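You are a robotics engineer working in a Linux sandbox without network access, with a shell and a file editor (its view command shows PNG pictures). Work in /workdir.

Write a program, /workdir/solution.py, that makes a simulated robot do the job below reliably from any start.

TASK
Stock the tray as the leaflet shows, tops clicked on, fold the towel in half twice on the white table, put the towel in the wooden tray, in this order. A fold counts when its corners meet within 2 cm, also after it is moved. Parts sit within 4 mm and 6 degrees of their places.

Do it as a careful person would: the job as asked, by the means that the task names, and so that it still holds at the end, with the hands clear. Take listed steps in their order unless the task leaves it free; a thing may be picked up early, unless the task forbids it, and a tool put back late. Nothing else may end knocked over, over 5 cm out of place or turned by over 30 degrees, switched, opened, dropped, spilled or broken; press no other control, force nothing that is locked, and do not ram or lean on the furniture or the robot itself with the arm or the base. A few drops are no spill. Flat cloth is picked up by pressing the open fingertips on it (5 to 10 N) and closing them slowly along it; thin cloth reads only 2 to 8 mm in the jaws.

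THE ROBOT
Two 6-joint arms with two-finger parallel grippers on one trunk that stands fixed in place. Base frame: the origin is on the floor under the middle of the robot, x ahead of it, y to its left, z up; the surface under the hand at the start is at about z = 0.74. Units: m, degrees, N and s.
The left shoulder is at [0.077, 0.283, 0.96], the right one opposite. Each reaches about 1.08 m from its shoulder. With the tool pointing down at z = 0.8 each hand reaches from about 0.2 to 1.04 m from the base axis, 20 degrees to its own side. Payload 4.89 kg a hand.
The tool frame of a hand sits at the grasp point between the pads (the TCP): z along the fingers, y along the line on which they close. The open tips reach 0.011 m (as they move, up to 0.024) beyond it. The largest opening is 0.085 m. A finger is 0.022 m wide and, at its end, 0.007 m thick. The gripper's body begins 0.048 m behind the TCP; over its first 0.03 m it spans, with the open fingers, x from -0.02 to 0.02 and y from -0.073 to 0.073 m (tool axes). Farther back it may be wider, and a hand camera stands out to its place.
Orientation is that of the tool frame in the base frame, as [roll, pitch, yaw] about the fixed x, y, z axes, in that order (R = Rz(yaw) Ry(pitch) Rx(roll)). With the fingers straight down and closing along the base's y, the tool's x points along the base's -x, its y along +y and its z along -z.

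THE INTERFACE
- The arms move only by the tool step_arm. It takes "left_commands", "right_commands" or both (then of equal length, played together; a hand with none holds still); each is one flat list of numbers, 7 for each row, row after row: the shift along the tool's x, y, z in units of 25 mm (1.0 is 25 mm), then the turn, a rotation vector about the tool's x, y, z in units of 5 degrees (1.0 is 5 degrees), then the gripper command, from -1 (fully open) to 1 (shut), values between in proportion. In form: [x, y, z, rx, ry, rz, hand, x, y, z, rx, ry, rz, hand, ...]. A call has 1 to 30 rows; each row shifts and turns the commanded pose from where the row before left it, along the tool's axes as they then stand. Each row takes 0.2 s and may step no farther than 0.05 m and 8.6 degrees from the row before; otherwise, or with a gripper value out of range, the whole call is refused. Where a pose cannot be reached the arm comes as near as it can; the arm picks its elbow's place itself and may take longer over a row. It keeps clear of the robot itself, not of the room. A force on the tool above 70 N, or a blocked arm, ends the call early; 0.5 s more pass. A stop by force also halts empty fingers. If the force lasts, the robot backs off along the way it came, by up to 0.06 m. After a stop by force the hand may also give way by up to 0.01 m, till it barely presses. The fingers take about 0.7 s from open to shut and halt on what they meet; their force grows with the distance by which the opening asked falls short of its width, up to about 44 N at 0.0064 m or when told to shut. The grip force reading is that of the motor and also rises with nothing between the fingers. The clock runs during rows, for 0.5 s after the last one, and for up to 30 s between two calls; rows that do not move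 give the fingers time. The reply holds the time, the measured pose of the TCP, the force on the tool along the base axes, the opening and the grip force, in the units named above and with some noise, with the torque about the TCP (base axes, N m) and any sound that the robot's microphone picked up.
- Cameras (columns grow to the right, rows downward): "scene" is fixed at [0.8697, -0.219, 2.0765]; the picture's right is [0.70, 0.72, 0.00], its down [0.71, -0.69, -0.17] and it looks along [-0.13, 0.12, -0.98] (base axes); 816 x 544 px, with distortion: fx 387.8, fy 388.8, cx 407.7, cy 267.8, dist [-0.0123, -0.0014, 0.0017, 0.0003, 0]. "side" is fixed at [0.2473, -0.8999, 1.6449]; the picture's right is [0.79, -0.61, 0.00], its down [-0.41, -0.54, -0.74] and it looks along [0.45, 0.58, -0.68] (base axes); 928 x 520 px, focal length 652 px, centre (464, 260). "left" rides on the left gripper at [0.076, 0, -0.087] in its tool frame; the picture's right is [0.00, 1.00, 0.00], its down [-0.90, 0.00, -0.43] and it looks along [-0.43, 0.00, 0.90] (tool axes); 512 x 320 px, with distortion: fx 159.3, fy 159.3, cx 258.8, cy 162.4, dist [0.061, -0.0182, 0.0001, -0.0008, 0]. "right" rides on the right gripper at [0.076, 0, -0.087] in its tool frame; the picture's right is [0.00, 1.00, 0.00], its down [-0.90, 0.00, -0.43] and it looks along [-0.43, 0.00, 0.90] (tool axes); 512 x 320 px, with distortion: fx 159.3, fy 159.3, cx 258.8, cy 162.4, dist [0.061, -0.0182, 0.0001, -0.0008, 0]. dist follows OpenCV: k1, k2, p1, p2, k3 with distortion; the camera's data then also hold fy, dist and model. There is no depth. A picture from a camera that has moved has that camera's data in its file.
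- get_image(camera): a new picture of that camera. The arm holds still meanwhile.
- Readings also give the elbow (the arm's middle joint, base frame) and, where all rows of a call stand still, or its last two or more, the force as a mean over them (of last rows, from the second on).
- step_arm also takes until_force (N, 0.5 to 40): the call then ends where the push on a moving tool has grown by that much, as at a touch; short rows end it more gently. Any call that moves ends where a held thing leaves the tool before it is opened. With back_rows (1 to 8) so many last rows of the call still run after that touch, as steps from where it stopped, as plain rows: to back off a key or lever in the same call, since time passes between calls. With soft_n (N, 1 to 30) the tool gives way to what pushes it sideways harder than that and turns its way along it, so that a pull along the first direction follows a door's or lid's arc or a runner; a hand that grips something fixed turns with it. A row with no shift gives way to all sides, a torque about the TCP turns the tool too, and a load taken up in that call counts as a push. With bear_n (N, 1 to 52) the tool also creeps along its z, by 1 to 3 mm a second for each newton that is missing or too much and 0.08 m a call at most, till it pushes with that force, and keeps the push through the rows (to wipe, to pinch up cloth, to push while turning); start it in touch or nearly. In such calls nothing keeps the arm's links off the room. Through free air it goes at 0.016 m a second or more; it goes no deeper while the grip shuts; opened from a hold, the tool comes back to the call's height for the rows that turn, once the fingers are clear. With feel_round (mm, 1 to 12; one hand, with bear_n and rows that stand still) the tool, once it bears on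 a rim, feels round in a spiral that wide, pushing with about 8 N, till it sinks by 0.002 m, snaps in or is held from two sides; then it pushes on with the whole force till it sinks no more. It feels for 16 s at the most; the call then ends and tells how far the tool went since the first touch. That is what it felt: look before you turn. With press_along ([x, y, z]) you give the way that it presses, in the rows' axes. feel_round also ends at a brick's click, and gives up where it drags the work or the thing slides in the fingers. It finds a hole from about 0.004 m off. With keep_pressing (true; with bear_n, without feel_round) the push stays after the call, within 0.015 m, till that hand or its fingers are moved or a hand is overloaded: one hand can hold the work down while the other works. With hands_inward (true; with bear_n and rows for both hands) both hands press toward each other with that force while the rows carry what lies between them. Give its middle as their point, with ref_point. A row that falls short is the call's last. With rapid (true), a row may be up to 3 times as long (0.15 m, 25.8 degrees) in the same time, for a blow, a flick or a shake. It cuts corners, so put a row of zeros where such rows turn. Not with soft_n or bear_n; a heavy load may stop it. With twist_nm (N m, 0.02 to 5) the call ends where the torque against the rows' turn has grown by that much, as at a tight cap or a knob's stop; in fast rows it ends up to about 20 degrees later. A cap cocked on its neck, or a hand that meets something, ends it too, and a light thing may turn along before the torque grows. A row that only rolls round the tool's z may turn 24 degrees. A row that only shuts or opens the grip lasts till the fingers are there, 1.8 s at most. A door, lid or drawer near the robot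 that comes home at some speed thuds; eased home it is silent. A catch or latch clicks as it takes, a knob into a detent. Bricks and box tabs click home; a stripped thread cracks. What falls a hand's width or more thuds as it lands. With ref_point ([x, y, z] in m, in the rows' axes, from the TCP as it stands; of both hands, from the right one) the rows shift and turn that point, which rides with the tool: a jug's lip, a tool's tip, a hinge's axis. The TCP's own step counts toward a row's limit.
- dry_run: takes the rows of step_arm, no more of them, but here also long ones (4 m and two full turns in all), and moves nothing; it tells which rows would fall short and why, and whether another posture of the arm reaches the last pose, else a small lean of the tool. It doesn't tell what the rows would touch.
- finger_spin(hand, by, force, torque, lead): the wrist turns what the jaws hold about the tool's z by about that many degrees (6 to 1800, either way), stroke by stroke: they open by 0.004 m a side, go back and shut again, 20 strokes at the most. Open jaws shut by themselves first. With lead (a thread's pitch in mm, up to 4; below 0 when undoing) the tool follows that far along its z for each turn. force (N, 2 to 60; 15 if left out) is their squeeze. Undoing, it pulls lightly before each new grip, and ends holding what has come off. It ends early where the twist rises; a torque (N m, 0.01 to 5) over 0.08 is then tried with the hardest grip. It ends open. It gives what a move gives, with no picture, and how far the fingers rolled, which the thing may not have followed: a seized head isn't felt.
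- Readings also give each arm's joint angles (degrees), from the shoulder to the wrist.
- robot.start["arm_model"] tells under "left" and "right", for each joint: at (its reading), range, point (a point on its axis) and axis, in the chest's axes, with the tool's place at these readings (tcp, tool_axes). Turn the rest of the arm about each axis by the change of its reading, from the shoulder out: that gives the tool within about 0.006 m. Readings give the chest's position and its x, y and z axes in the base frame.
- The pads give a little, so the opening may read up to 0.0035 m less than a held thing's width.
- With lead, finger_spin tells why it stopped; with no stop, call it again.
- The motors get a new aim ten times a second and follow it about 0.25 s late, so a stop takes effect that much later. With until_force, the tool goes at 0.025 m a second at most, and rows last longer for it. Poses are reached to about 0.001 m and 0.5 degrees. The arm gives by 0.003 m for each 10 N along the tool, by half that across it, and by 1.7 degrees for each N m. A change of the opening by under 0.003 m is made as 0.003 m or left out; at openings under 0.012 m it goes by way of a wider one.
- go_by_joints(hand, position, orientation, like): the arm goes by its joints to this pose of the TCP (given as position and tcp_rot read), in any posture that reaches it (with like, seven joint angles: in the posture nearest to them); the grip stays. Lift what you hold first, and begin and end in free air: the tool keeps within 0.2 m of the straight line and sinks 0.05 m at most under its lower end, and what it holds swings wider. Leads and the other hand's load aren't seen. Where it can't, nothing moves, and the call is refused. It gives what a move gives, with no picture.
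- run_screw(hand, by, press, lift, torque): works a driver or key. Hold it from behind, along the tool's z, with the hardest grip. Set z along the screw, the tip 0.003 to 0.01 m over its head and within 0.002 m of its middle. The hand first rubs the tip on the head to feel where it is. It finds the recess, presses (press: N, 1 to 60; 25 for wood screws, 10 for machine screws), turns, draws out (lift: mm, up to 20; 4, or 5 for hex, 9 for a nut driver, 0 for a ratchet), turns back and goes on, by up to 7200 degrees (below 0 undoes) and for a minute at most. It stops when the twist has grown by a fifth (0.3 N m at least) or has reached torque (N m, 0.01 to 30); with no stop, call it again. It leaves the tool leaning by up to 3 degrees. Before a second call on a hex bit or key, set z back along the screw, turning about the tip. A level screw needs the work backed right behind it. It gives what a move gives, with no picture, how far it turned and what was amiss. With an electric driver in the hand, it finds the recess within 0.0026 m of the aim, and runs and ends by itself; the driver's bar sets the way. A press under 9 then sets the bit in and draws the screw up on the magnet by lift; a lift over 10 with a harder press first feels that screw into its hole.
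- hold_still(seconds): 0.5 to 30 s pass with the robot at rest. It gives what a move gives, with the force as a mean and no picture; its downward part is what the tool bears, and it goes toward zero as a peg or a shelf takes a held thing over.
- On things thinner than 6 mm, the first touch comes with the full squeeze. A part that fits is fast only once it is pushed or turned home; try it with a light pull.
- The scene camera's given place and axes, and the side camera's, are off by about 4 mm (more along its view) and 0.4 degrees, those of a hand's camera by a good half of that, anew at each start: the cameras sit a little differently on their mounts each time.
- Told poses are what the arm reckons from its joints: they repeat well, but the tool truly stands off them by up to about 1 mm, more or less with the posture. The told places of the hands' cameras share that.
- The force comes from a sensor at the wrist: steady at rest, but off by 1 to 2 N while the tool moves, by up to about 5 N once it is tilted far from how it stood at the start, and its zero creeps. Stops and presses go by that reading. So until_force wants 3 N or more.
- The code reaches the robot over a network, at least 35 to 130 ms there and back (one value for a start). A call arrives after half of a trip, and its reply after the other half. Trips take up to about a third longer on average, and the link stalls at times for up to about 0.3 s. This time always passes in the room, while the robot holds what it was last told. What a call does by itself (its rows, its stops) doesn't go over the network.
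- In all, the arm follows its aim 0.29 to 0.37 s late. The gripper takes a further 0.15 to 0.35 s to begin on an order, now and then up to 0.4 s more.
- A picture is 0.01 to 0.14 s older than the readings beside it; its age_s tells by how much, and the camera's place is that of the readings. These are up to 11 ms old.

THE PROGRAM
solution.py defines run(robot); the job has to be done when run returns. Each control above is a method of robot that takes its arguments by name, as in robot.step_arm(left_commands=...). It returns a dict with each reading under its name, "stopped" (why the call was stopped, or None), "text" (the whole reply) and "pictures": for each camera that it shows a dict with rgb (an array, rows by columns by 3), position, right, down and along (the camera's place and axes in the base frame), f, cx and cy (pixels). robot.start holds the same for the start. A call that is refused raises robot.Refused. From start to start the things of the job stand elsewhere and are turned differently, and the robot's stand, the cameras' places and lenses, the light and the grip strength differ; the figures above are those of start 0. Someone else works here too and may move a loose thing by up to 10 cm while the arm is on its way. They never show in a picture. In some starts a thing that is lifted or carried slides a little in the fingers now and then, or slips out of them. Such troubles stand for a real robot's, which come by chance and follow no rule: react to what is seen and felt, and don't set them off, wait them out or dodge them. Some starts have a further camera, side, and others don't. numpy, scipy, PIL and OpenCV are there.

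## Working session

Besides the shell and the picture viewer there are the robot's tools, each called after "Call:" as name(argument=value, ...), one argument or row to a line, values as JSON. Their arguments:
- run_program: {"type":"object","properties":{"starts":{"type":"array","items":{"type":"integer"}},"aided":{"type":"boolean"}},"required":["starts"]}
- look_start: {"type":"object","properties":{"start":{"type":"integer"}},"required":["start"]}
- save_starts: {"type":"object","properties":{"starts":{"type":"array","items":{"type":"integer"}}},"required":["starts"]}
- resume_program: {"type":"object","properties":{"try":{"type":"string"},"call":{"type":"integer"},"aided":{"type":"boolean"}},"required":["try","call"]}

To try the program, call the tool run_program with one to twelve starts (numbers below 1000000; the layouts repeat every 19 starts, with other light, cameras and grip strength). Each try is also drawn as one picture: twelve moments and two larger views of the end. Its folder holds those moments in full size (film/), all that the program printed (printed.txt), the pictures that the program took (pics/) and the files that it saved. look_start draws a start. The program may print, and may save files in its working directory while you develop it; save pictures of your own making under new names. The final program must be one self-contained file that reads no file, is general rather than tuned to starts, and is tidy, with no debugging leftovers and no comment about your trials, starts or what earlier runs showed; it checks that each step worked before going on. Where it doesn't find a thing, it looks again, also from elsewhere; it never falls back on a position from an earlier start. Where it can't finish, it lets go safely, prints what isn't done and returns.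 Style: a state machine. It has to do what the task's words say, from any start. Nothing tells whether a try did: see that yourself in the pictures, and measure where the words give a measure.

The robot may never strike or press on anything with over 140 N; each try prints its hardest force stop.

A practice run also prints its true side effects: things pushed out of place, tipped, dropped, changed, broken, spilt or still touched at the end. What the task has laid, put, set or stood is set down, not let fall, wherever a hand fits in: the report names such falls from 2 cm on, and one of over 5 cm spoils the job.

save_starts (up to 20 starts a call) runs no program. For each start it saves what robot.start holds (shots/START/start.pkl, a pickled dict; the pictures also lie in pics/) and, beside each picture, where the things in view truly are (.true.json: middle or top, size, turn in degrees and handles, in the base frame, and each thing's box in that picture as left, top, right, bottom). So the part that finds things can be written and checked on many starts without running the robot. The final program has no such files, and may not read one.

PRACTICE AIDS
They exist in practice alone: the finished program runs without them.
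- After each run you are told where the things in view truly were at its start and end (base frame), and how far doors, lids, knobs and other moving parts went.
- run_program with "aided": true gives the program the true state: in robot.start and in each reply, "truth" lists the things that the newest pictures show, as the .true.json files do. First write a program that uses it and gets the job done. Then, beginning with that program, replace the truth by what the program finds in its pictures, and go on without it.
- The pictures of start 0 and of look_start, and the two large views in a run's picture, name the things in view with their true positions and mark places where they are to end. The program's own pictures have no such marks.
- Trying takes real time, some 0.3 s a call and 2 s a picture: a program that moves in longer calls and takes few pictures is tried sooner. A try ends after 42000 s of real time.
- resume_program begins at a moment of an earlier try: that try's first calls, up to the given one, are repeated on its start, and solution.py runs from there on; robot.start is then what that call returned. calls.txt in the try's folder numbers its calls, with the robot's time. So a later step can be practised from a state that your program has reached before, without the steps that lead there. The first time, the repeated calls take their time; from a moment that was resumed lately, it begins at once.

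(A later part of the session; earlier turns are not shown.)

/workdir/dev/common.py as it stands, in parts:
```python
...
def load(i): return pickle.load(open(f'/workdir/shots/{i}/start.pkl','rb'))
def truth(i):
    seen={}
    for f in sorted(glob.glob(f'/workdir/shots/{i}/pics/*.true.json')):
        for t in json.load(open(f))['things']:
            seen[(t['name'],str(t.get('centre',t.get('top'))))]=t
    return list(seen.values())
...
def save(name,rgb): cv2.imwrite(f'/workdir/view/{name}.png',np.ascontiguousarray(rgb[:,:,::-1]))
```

View /workdir/view/leaf.png

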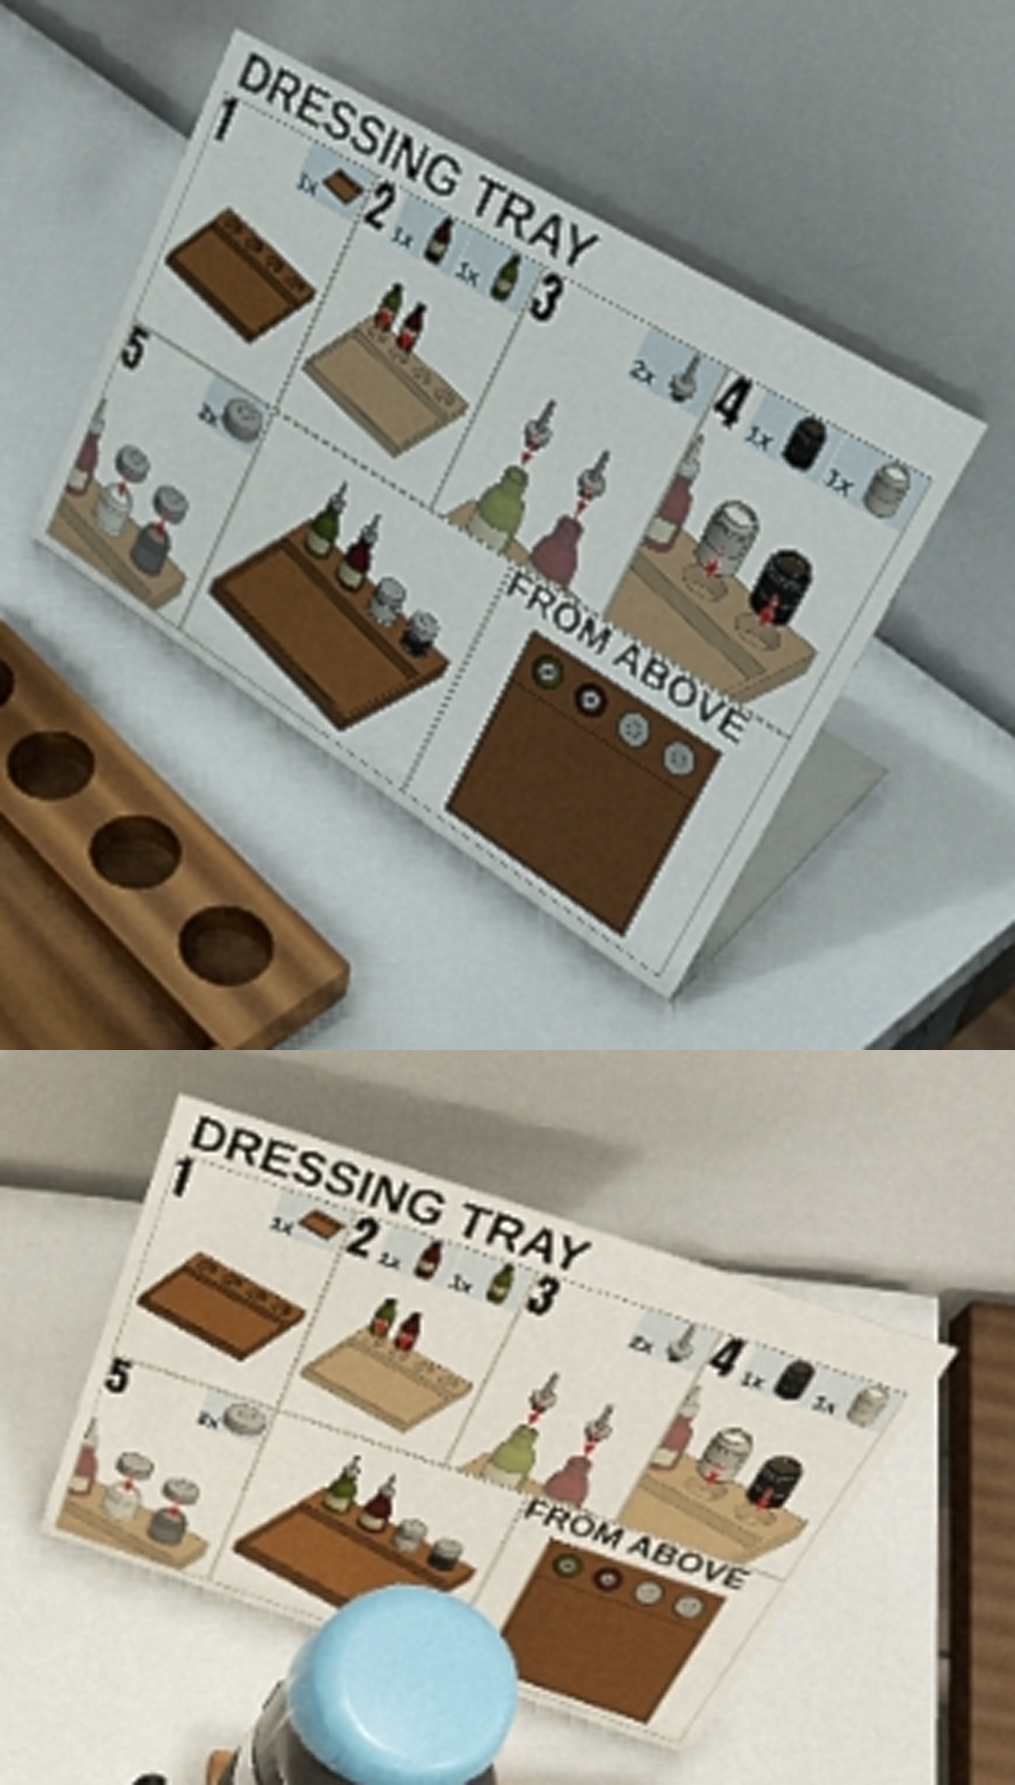

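View /workdir/view/m_side_6.png

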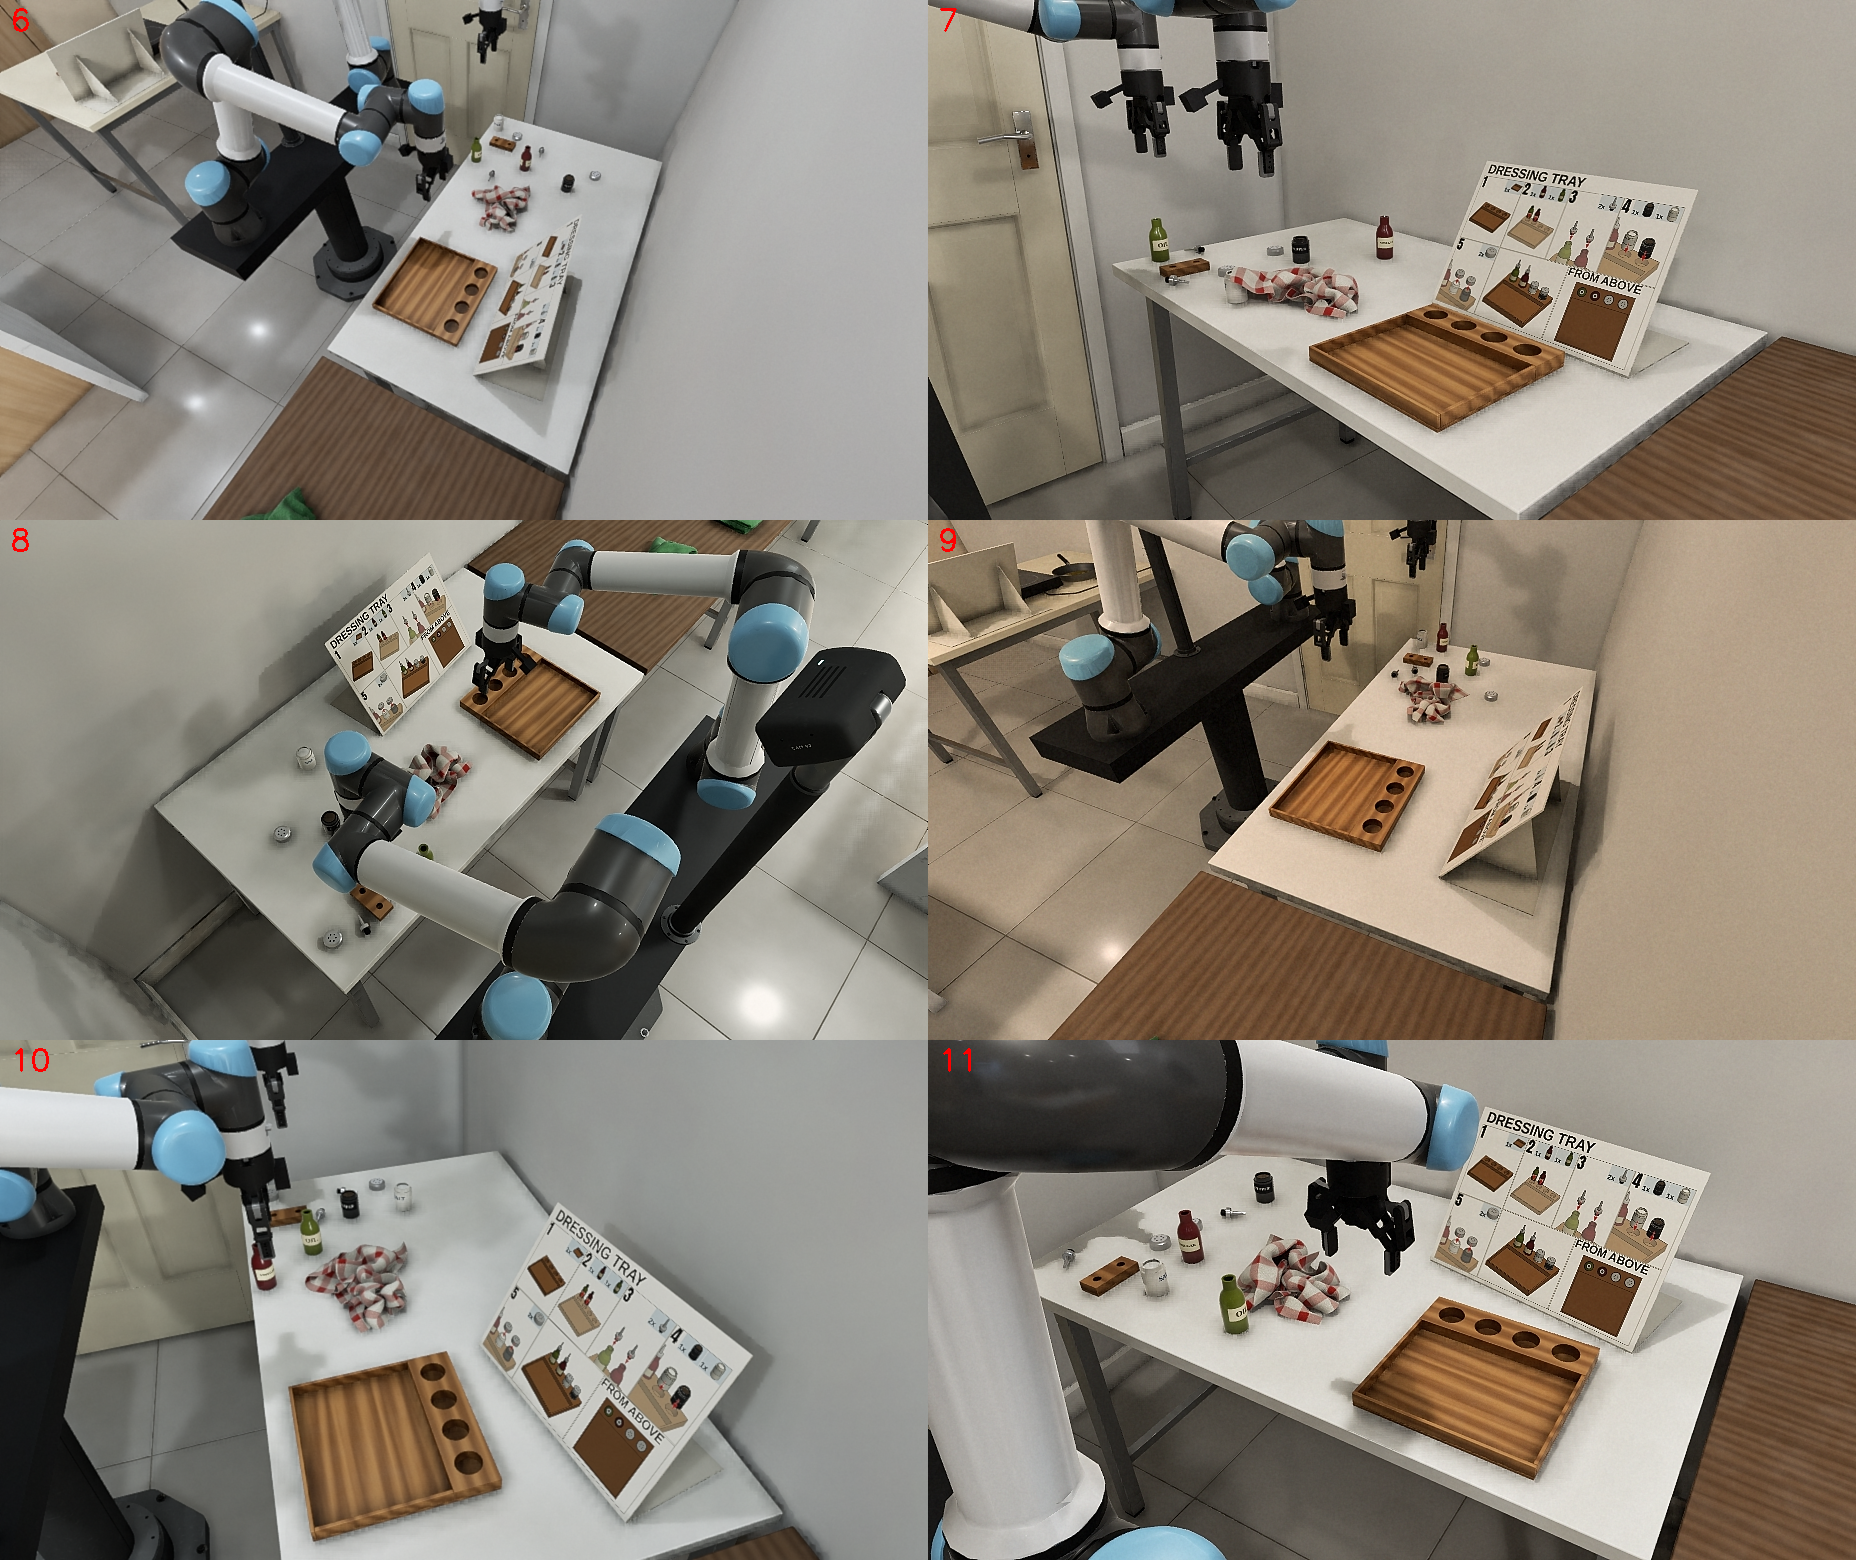

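View /workdir/view/m_side_12.png

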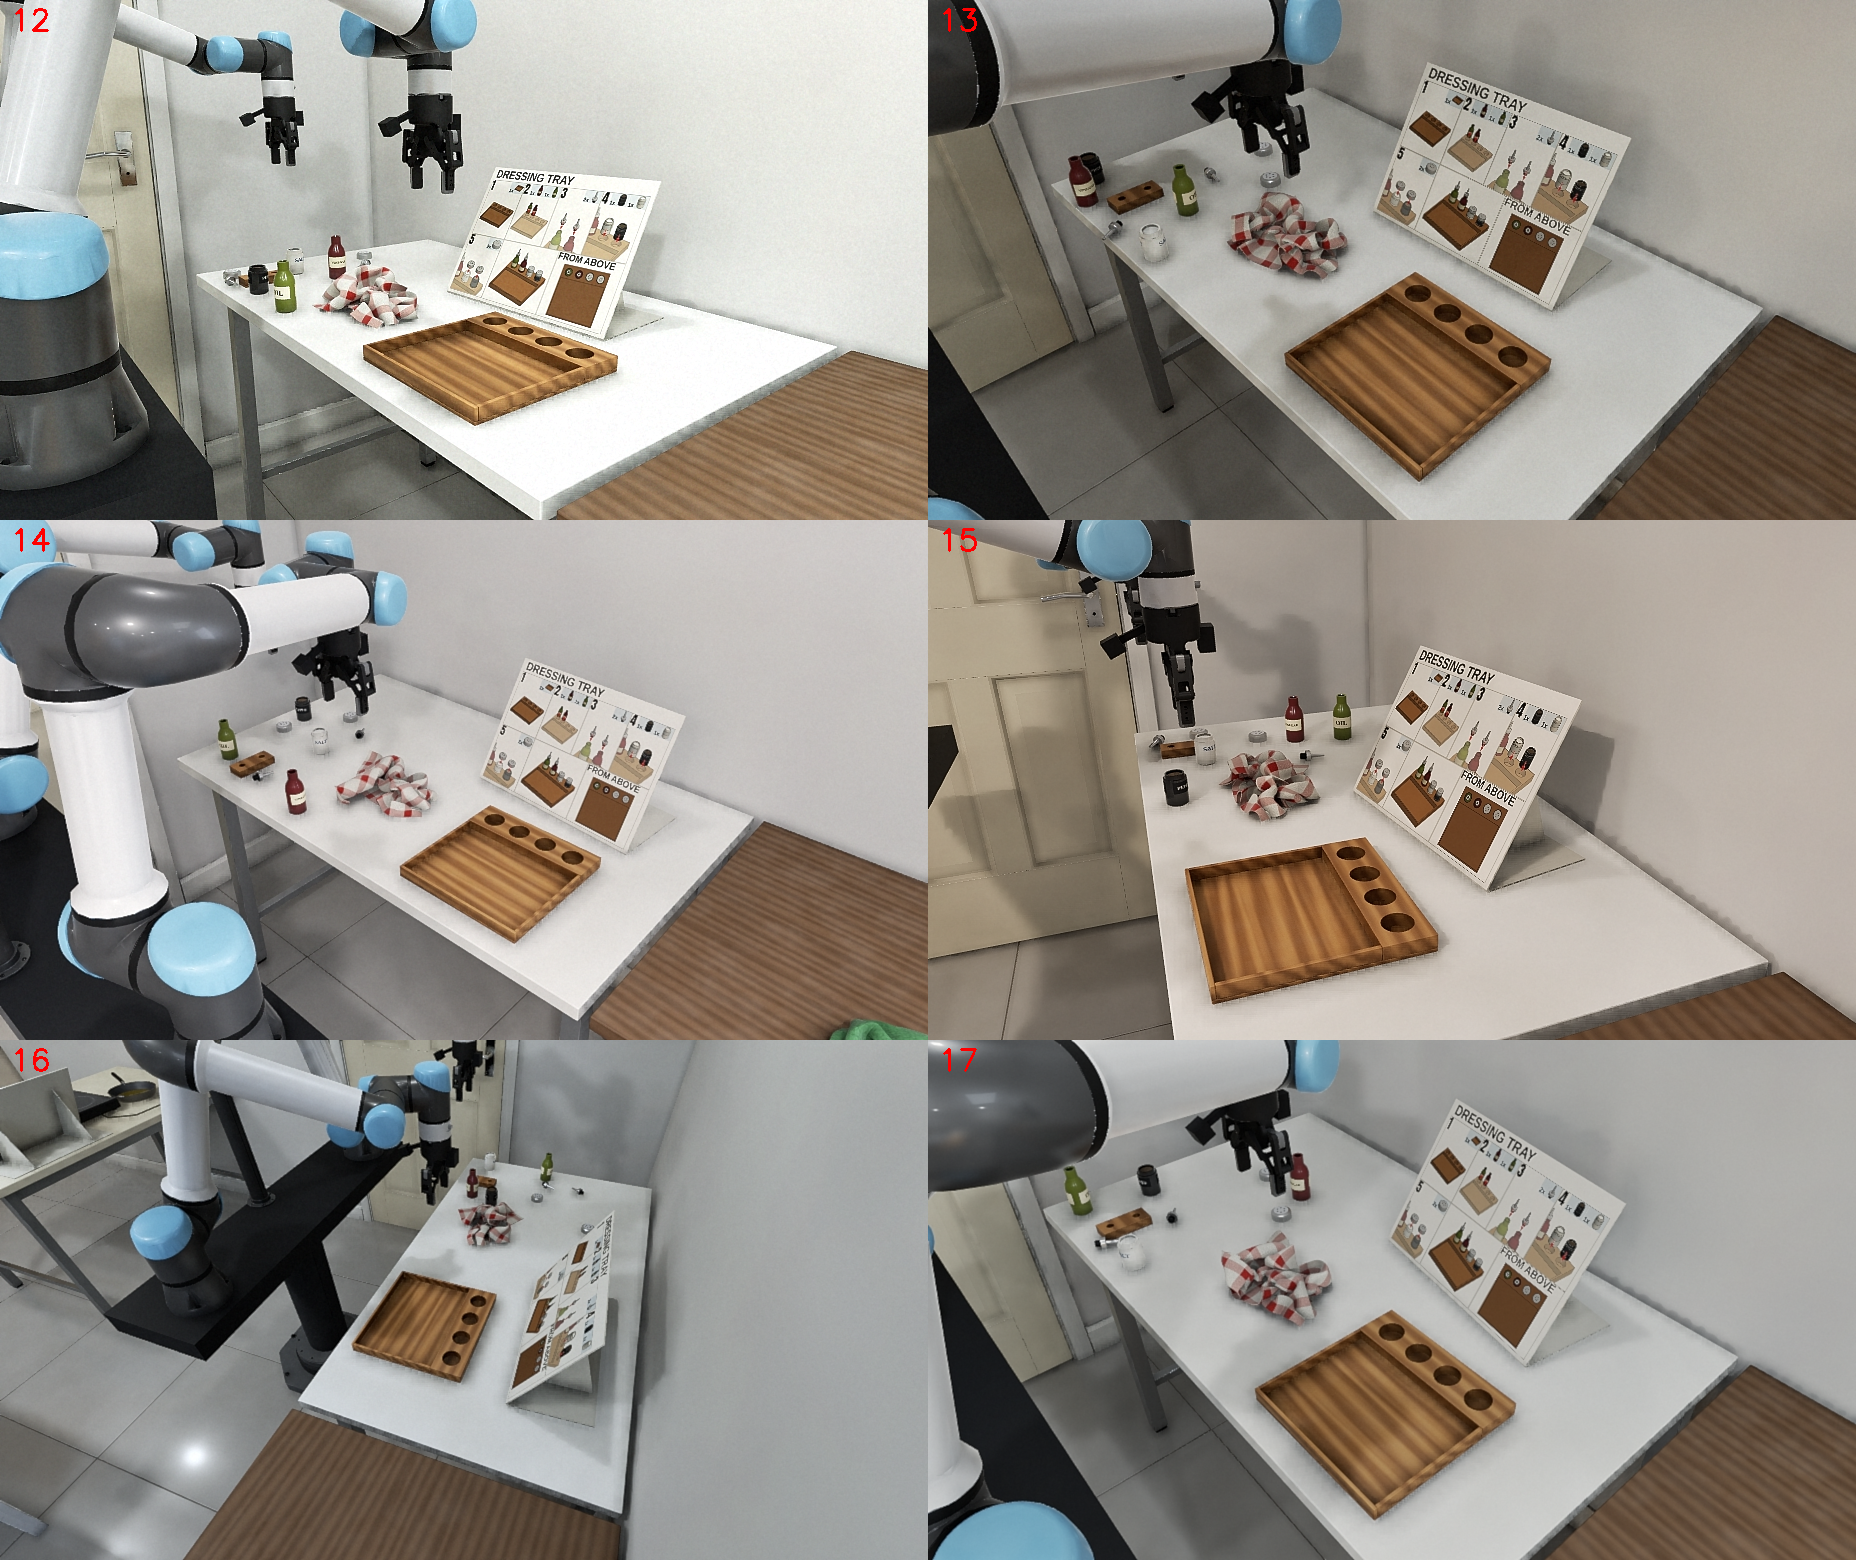

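View /workdir/view/m_scene_6.png

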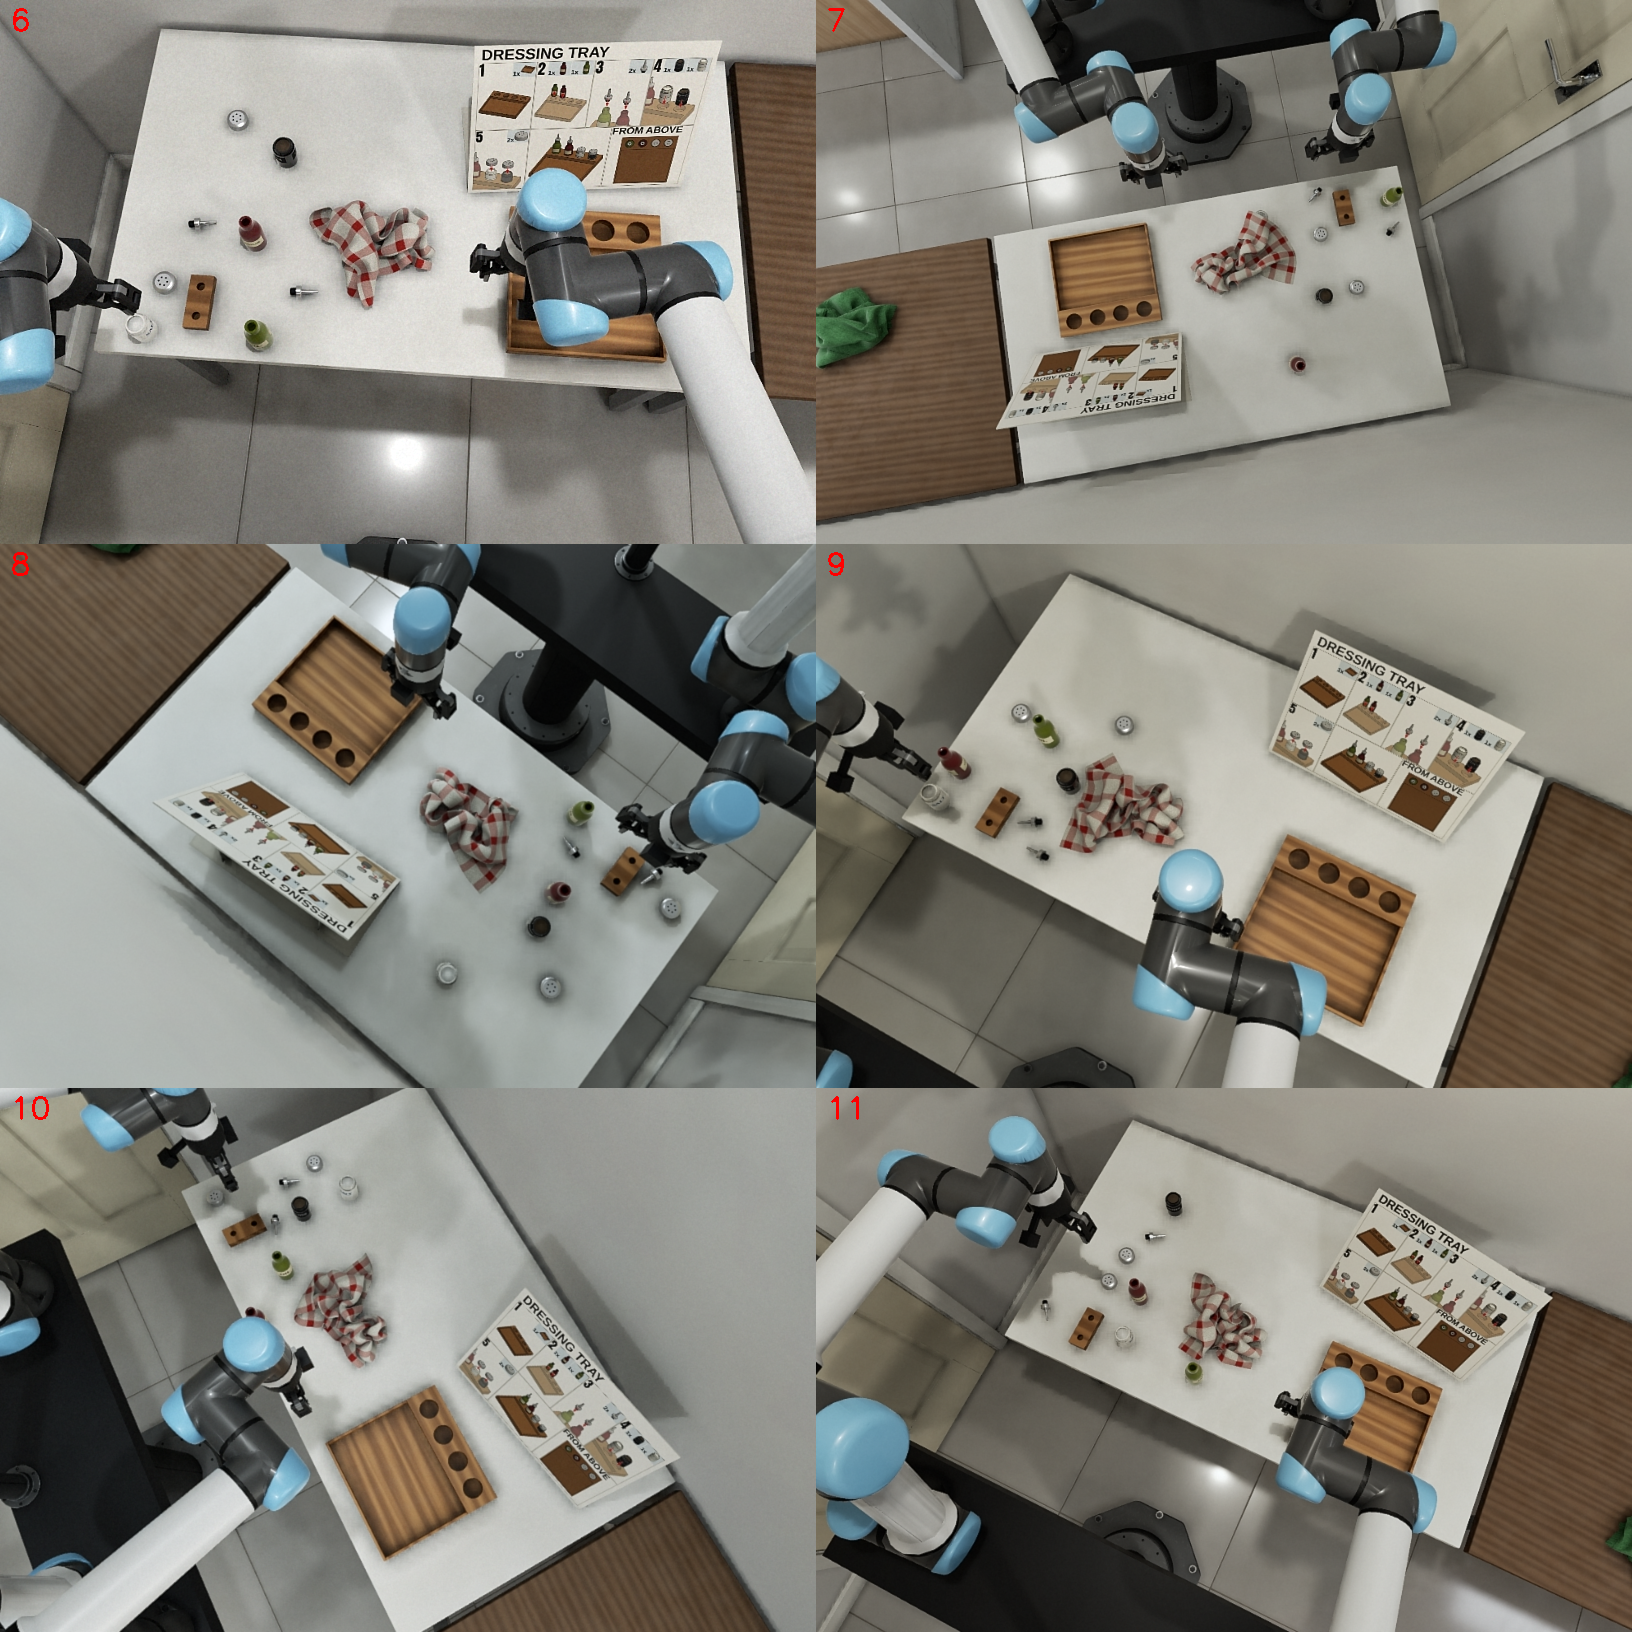

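```bash
cd /workdir
cat > solution.py <<'EOF'
import numpy as np, time, os, sys, pickle
from scipy.spatial.transform import Rotation as Rot

def pose(r,h):
    return np.array(r[h+'_position']), Rot.from_euler('xyz',r[h+'_tcp_rot'],degrees=True).as_matrix()
def rows(p0,R0,p1,R1,g,step=0.04,ang=8):
    rv=Rot.from_matrix(R0.T@R1).as_rotvec()
    n=max(1,int(np.ceil(max(np.linalg.norm(p1-p0)/step,np.degrees(np.linalg.norm(rv))/ang))))
    out=[];R=R0
    for i in range(n):
        out+=list(R.T@(p1-p0)/n/0.025)+list(np.degrees(rv)/n/5)+[g]
        R=R@Rot.from_rotvec(rv/n).as_matrix()
    return [float(x) for x in out]
def tool(yaw=0,pitch=0):
    return Rot.from_euler('z',yaw,degrees=True).as_matrix()@Rot.from_euler('y',-pitch,degrees=True).as_matrix()@np.diag([-1.,1,-1])
def run(robot):
    print(os.getcwd(), os.listdir('.'), os.path.exists('/workdir/dev'), [m for m in dir(robot) if not m.startswith('_')])
    r=robot.start
    T={}
    for t in r['truth']: print(t); T.setdefault(t['name'],[]).append(t)
    def go(h,p,R,g=-1):
        nonlocal r
        t=time.time()
        p0,R0=pose(r,h)
        c=rows(p0,R0,np.array(p,float),R,g)
        for k in range(0,len(c),210):
            r=robot.step_arm(**{h+'_commands':c[k:k+210]})
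        print('go',h,np.round(p,4),r[h+'_position'],r[h+'_tcp_rot'],r['time'],r['stopped'],list(r.get('pictures',{})),round(time.time()-t,2),len(c)//7)
    def pic(c):
        t=time.time()
        q=robot.get_image(camera=c)
        print('pic',c,list(q),round(time.time()-t,2),q.get('time'))
        return q
    go('right',[0.62,-0.36,1.0],tool(0,20))
    print(r['text'])
    pic('right')
    go('right',[0.77,-0.37,0.87],tool(0,45))
    pic('right')
    go('right',[0.68,-0.365,0.86],tool(0,-20))
    pic('right')
    go('right',[0.5,-0.5,1.05],tool(0,0))
    for n,i,dz,pit in [('pourer',0,0.05,-25),('pourer',1,0.04,0),('shaker top',0,0.04,-25),('shaker top',1,0.04,20)]:
        c=np.array(T[n][i]['centre'])
        go('left',c+[0,0,0.15],tool(0,pit))
        go('left',c+[0.02,0,dz],tool(0,pit))
        pic('left')
        go('left',c+[0,0,0.15],tool(0,pit))
    for n,dz in [('vinegar cruet',0.09),('oil cruet',0.09),('pepper shaker',0.09),('salt shaker',0.07),('pourer holder',0.12)]:
        c=np.array(T[n][0]['centre'])
        go('left',[c[0],c[1],0.92],tool(0,0))
        go('left',c+[0.0,0,dz],tool(0,0))
        pic('left')
        go('left',[c[0],c[1],0.92],tool(0,0))
    c=np.array(T['towel'][0]['centre'])
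    go('left',[c[0]+0.09,c[1],0.9],tool(0,-25))
    q=pic('left')
    print(q['text'])
    print(robot.dry_run(left_commands=rows(*pose(r,'left'),np.array([1.05,0.1,0.9]),tool(0,0),-1))['text'])
    print(robot.hold_still(seconds=1)['text'])
EOF
```

```text
(no output)
```

Call:
run_program(
  starts=[0],
  aided=true,
)

```text
start 0: the program ran to its end; ended at 51 s after 47 calls; force stops 0; side effects: none; picture: runs/002_start0/film.png
truly, at the start (base frame, m): oil cruet middle [0.553, 0.446, 0.791], turned 141.0 degrees; vinegar cruet middle [0.773, 0.436, 0.791], turned -87.0 degrees; salt shaker middle [0.511, 0.214, 0.77], turned -170.0 degrees; pepper shaker middle [0.479, 0.445, 0.77], turned 21.0 degrees; pourer middle [0.645, 0.357, 0.75], turned 96.0 degrees; pourer middle [0.764, 0.329, 0.75], turned 135.0 degrees; shaker top middle [0.839, 0.214, 0.748], turned 27.0 degrees; shaker top middle [0.73, 0.23, 0.748], turned 170.0 degrees; towel middle [0.537, 0.044, 0.761], its own corners [[0.499, -0.074, 0.744], [0.581, -0.073, 0.741], [0.578, 0.137, 0.741], [0.432, 0.096, 0.742]], 25% lying open; white table top [0.734, -0.07, 0.74], turned -90.0 degrees; wooden tray top [0.535, -0.365, 0.746], turned -90.0 degrees; pourer holder middle [0.484, 0.345, 0.75], turned -90.0 degrees; wooden tray middle [0.569, -0.365, 0.753], turned -90.0 degrees; leaflet middle [0.891, -0.38, 0.873], turned -83.0 degrees
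truly, at the end (base frame, m): oil cruet middle [0.553, 0.446, 0.791], turned 141.0 degrees; vinegar cruet middle [0.773, 0.436, 0.791], turned -87.0 degrees; salt shaker middle [0.511, 0.214, 0.77], turned -170.0 degrees; pepper shaker middle [0.479, 0.445, 0.77], turned 21.0 degrees; pourer middle [0.645, 0.357, 0.75], turned 96.0 degrees; pourer middle [0.764, 0.329, 0.75], turned 135.0 degrees; shaker top middle [0.839, 0.214, 0.748], turned 27.0 degrees; shaker top middle [0.73, 0.23, 0.748], turned 170.0 degrees; towel middle [0.537, 0.044, 0.761], its own corners [[0.499, -0.074, 0.744], [0.581, -0.073, 0.741], [0.578, 0.137, 0.741], [0.432, 0.096, 0.742]], 25% lying open; white table top [0.734, -0.07, 0.74], turned -90.0 degrees; wooden tray top [0.535, -0.365, 0.746], turned -90.0 degrees; wooden tray middle [0.569, -0.365, 0.753], turned -90.0 degrees; pourer holder middle [0.484, 0.345, 0.75], turned -90.0 degrees
 0.4451, 0.9195] [-179.9, 0.4, -180.0] 33.8 None [] 3.49 6
go left [0.553 0.446 0.881] [0.5525, 0.4466, 0.8818] [179.9, -0.6, -180.0] 34.7 None [] 2.07 1
pic left ['stopped', 'text', 'taken', 'truth', 'pictures'] 0.65 None
go left [0.553 0.446 0.92 ] [0.5536, 0.4459, 0.9196] [179.9, 0.2, 180.0] 35.6 None [] 1.54 1
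go left [0.479 0.445 0.92 ] [0.4786, 0.4451, 0.9203] [180.0, 0.3, 180.0] 36.7 None [] 1.83 2
go left [0.479 0.445 0.86 ] [0.4784, 0.4443, 0.8602] [-179.7, -0.2, 179.9] 37.7 None [] 1.84 2
pic left ['stopped', 'text', 'taken', 'truth', 'pictures'] 0.61 None
go left [0.479 0.445 0.92 ] [0.4792, 0.4453, 0.9194] [179.8, -0.1, 179.9] 38.9 None [] 1.85 2
go left [0.511 0.214 0.92 ] [0.5123, 0.2142, 0.9201] [179.9, -0.2, -179.5] 40.9 None [] 3.53 6
go left [0.511 0.214 0.84 ] [0.5112, 0.2143, 0.8402] [-180.0, -0.1, -180.0] 42.2 None [] 2.2 3
pic left ['stopped', 'text', 'taken', 'truth', 'pictures'] 0.63 None
go left [0.511 0.214 0.92 ] [0.5108, 0.2143, 0.9194] [-179.9, 0.2, 180.0] 43.3 None [] 1.86 2
go left [0.484 0.345 0.92 ] [0.4839, 0.3451, 0.9203] [-179.7, 0.2, 180.0] 44.8 None [] 2.59 4
go left [0.484 0.345 0.87 ] [0.4843, 0.3448, 0.8701] [179.7, -0.2, 180.0] 45.9 None [] 2.24 2
pic left ['stopped', 'text', 'taken', 'truth', 'pictures'] 0.6 None
go left [0.484 0.345 0.92 ] [0.4837, 0.3456, 0.9203] [179.7, -0.1, 180.0] 47.0 None [] 1.79 2
go left [0.627 0.044 0.9  ] [0.6255, 0.0429, 0.9016] [-179.9, -24.8, 179.4] 49.5 None [] 3.43 9
pic left ['stopped', 'text', 'taken', 'truth', 'pictures'] 0.61 None
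taken
left hand would fall short: row 6, 7, 8, 9, 10, 11 (row 6: joint 3 at its end (1 is at the shoulder); short by 0.016 m and 1.0 degrees; no clear posture reaches the last pose from here)
time: 51.2
left_position: [0.6256, 0.043, 0.9013]
left_tcp_rot: [-179.7, -24.8, 179.4]
left_contact_force: [0.3, 0.6, -0.3]
left_mean force: [0.15, 0.43, -0.33]
left_ft_torque: [-0.06, 0.06, 0.07]
left_width: 0.0853
left_grasp_force: 0.1
left_joint angles: [19.4, 42.5, 0.0, 64.2, 83.2, 82.0, 17.2]
left_elbow: [0.329, 0.3181, 1.2729]
right_position: [0.4999, -0.5, 1.0487]
right_tcp_rot: [179.9, 0.0, 179.8]
right_contact_force: [-0.5, -0.1, 0.5]
right_mean force: [-0.46, -0.02, 0.54]
right_ft_torque: [0.02, -0.11, 0.0]
right_width: 0.0853
right_grasp_force: 0.0
right_joint angles: [-27.8, -7.4, 0.0, 110.7, 103.3, 89.9, -27.6]
right_elbow: [0.0151, -0.388, 1.381]
chest position: [0.0002, -0.0001, 0.96]
chest axes: [[1.0, 0.0, 0.0], [0.0, 1.0, 0.0], [0.0, 0.0, 1.0]]
```

```bash
cd /workdir; ls runs/002_start0 runs/002_start0/pics runs/002_start0/film; grep -v "^{" runs/002_start0/printed.txt | head -50 | cut -c1-300; head -c 600 runs/002_start0/calls.txt
```

```text
runs/002_start0:
calls.txt
film
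film.png
pics
printed.txt
solution.py

runs/002_start0/film:
00_0s.png
01_5s.png
02_11s.png
03_17s.png
04_22s.png
05_28s.png
06_28s.png
07_34s.png
08_39s.png
09_45s.png
10_51s.png
11_51s.png

runs/002_start0/pics:
000_left.json
000_left.png
000_right.json
000_right.png
000_scene.json
000_scene.png
000_side.json
000_side.png
002_right.json
002_right.png
005_right.json
005_right.png
007_right.json
007_right.png
012_left.json
012_left.png
017_left.json
017_left.png
022_left.json
022_left.png
026_left.json
026_left.png
031_left.json
031_left.png
036_left.json
036_left.png
040_left.json
040_left.png
045_left.json
045_left.png
050_left.json
050_left.png
053_left.json
053_left.png
/workdir/runs/002_start0 ['.link', 'solution.py', 'printed.txt', 'pics'] True ['Refused', 'start']
go right [ 0.62 -0.36  1.  ] [0.6203, -0.3593, 1.0005] [-179.9, 20.0, -179.7] 2.5 None [] 3.8 5
time: 2.5
left_position: [0.6461, 0.3593, 1.0614]
left_tcp_rot: [179.9, 0.0, 180.0]
left_contact_force: [0.0, 0.4, 0.3]
left_ft_torque: [-0.05, 0.01, 0.01]
left_width: 0.0853
left_grasp_force: 0.0
left_joint angles: [-7.2, 12.0, 0.0, 88.6, 100.6, 90.0, -7.2]
left_elbow: [0.1489, 0.424, 1.3759]
right_position: [0.6203, -0.3593, 1.0005]
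right_tcp_rot: [-179.9, 20.0, -179.7]
right_contact_force: [-0.1, 0.7, 1.4]
right_ft_torque: [-0.1, -0.01, 0.0]
right_width: 0.0853
right_grasp_force: 0.0
right_joint angles: [-8.9, 3.5, 0.0, 115.6, 138.8, 86.9, -8.7]
right_elbow: [0.086, -0.4169, 1.3841]
right joints allow a turn about the tool's z of: [180.0, -160.0]
chest position: [0.0002, -0.0001, 0.96]
chest axes: [[1.0, 0.0, 0.0], [0.0, 1.0, 0.0], [0.0, 0.0, 1.0]]
pic right ['stopped', 'text', 'taken', 'truth', 'pictures'] 0.7 None
go right [ 0.77 -0.37  0.87] [0.7698, -0.3719, 0.8705] [180.0, 44.8, -180.0] 5.0 None [] 4.59 5
pic right ['stopped', 'text', 'taken', 'truth', 'pictures'] 1.06 None
go right [ 0.68  -0.365  0.86 ] [0.6805, -0.3636, 0.8597] [-180.0, -19.9, 179.9] 7.8 None [] 4.29 9
pic right ['stopped', 'text', 'taken', 'truth', 'pictures'] 0.6 None
go right [ 0.5  -0.5   1.05] [0.5005, -0.5, 1.0483] [179.9, -0.1, 179.8] 10.9 None [] 5.79 8
go left [0.645 0.357 0.9  ] [0.6448, 0.3568, 0.9003] [-180.0, -25.1, 180.0] 12.6 None [] 3.0 5
go left [0.665 0.357 0.8  ] [0.6656, 0.3566, 0.7994] [-179.9, -25.1, 180.0] 13.8 None [] 3.46 3
pic left ['stopped', 'text', 'taken', 'truth', 'pictures'] 0.61 None
go left [0.645 0.357 0.9  ] [0.6448, 0.3574, 0.9004] [-179.9, -24.9, 180.0] 15.2 None [] 2.16 3
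go left [0.764 0.329 0.9  ] [0.7635, 0.3286, 0.9005] [180.0, -0.2, -179.9] 16.7 None [] 2.73 4
go left [0.784 0.329 0.79 ] [0.7845, 0.3295, 0.7899] [-180.0, 0.3, 179.6] 17.9 None [] 2.59 3
pic left ['stopped', 'text', 'taken', 'truth', 'pictures'] 0.63 None
go left [0.764 0.329 0.9  ] [0.7641, 0.3286, 0.8993] [-180.0, -0.1, -179.9] 19.3 None [] 1.99 3
go left [0.839 0.214 0.898] [0.8343, 0.2203, 0.8978] [179.7, -23.5, -179.8] 21.2 None [] 3.14 4
go left [0.859 0.214 0.788] [0.8448, 0.2177, 0.8427] [-179.9, -23.9, -180.0] 22.3 None [] 1.82 3
pic left ['stopped', 'text', 'taken', 'truth', 'pictures'] 0.89 None
go left [0.839 0.214 0.898] [0.8412, 0.217, 0.8605] [-179.9, -23.9, -180.0] 23.2 None [] 1.32 2
go left [0.73  0.23  0.898] [0.7298, 0.2302, 0.8983] [-180.0, 20.0, 179.9] 25.5 None [] 3.92 6
go left [0.75  0.23  0.788] [0.7504, 0.2298, 0.7873] [-180.0, 19.8, 179.9] 26.9 None [] 2.06 3
pic left ['stopped', 'text', 'taken', 'truth', 'pictures'] 0.59 None
go left [0.73  0.23  0.898] [0.7287, 0.2294, 0.8987] [-179.9, 20.2, -179.6] 28.3 None [] 2.18 3
go left [0.773 0.436 0.92 ] [0.7733, 0.4363, 0.9201] [-179.8, 0.1, 179.9] 30.1 None [] 3.55 6
go left [0.773 0.436 0.881] [0.7731, 0.4361, 0.8814] [179.7, -0.2, 180.0] 31.0 None [] 1.64 1
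pic left ['stopped', 'text', 'taken', 'truth', 'pictures'] 0.62 None
go left [0.773 0.436 0.92 ] [0.7739, 0.4362, 0.9197] [-179.9, 0.2, 180.0] 31.9 None [] 1.56 1
go left [0.553 0.446 0.92 ] [0.5524, 0.4451, 0.9195] [-179.9, 0.4, -180.0] 33.8 None [] 3.49 6
go left [0.553 0.446 0.881] [0.5525, 0.4466, 0.8818] [179.9, -0.6, -180.0] 34.7 None [] 2.07 1
1 2.5 s step_arm
2 2.6 s get_image
3 5.0 s step_arm
4 5.1 s get_image
5 7.8 s step_arm
6 7.8 s get_image
7 10.9 s step_arm
8 12.6 s step_arm
9 13.8 s step_arm
10 13.9 s get_image
11 15.2 s step_arm
12 16.7 s step_arm
13 17.9 s step_arm
14 18.0 s get_image
15 19.3 s step_arm
16 21.2 s step_arm
17 22.3 s step_arm
18 22.4 s get_image
19 23.2 s step_arm
20 25.5 s step_arm
21 26.9 s step_arm
22 27.0 s get_image
23 28.3 s step_arm
24 30.1 s step_arm
25 31.0 s step_arm
26 31.1 s get_image
27 31.9 s step_arm
28 33.8 s step_arm
29 34.7 s step_arm
30 34.8 s get_image
31 35.6 s step_arm
32 36.7 s step_ar
```

```bash
cd /workdir; cat > dev/mont.py <<'EOF'
import sys,cv2,numpy as np,os
# usage: mont.py out cols scale [crop x0,y0,x1,y1|-] files...
out,cols,sc,crop=sys.argv[1],int(sys.argv[2]),float(sys.argv[3]),sys.argv[4]
ims=[]
for f in sys.argv[5:]:
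    im=cv2.imread(f)
    if crop!='-':
        a,b,c,d=map(int,crop.split(',')); im=im[b:d,a:c]
    im=cv2.resize(im,None,fx=sc,fy=sc,interpolation=cv2.INTER_CUBIC if sc>1 else cv2.INTER_AREA)
    cv2.putText(im,os.path.basename(f)[:-4],(3,12),0,0.45,(0,0,255),1)
    ims.append(im)
h=max(i.shape[0] for i in ims);w=max(i.shape[1] for i in ims)
ims=[cv2.copyMakeBorder(i,0,h-i.shape[0],0,w-i.shape[1],0) for i in ims]
while len(ims)%cols: ims.append(np.zeros_like(ims[0]))
cv2.imwrite(f'/workdir/view/{out}.png',np.vstack([np.hstack(ims[k:k+cols]) for k in range(0,len(ims),cols)]))
EOF
P=runs/002_start0/pics; python3 dev/mont.py a 2 1.5 - $P/005_right.png $P/007_right.png $P/053_left.png $P/050_left.png;  python3 dev/mont.py b 4 2.4 170,40,340,220 $P/012_left.png $P/017_left.png $P/026_left.png $P/031_left.png $P/036_left.png $P/040_left.png $P/045_left.png $P/022_left.png
```

```text
(no output)
```

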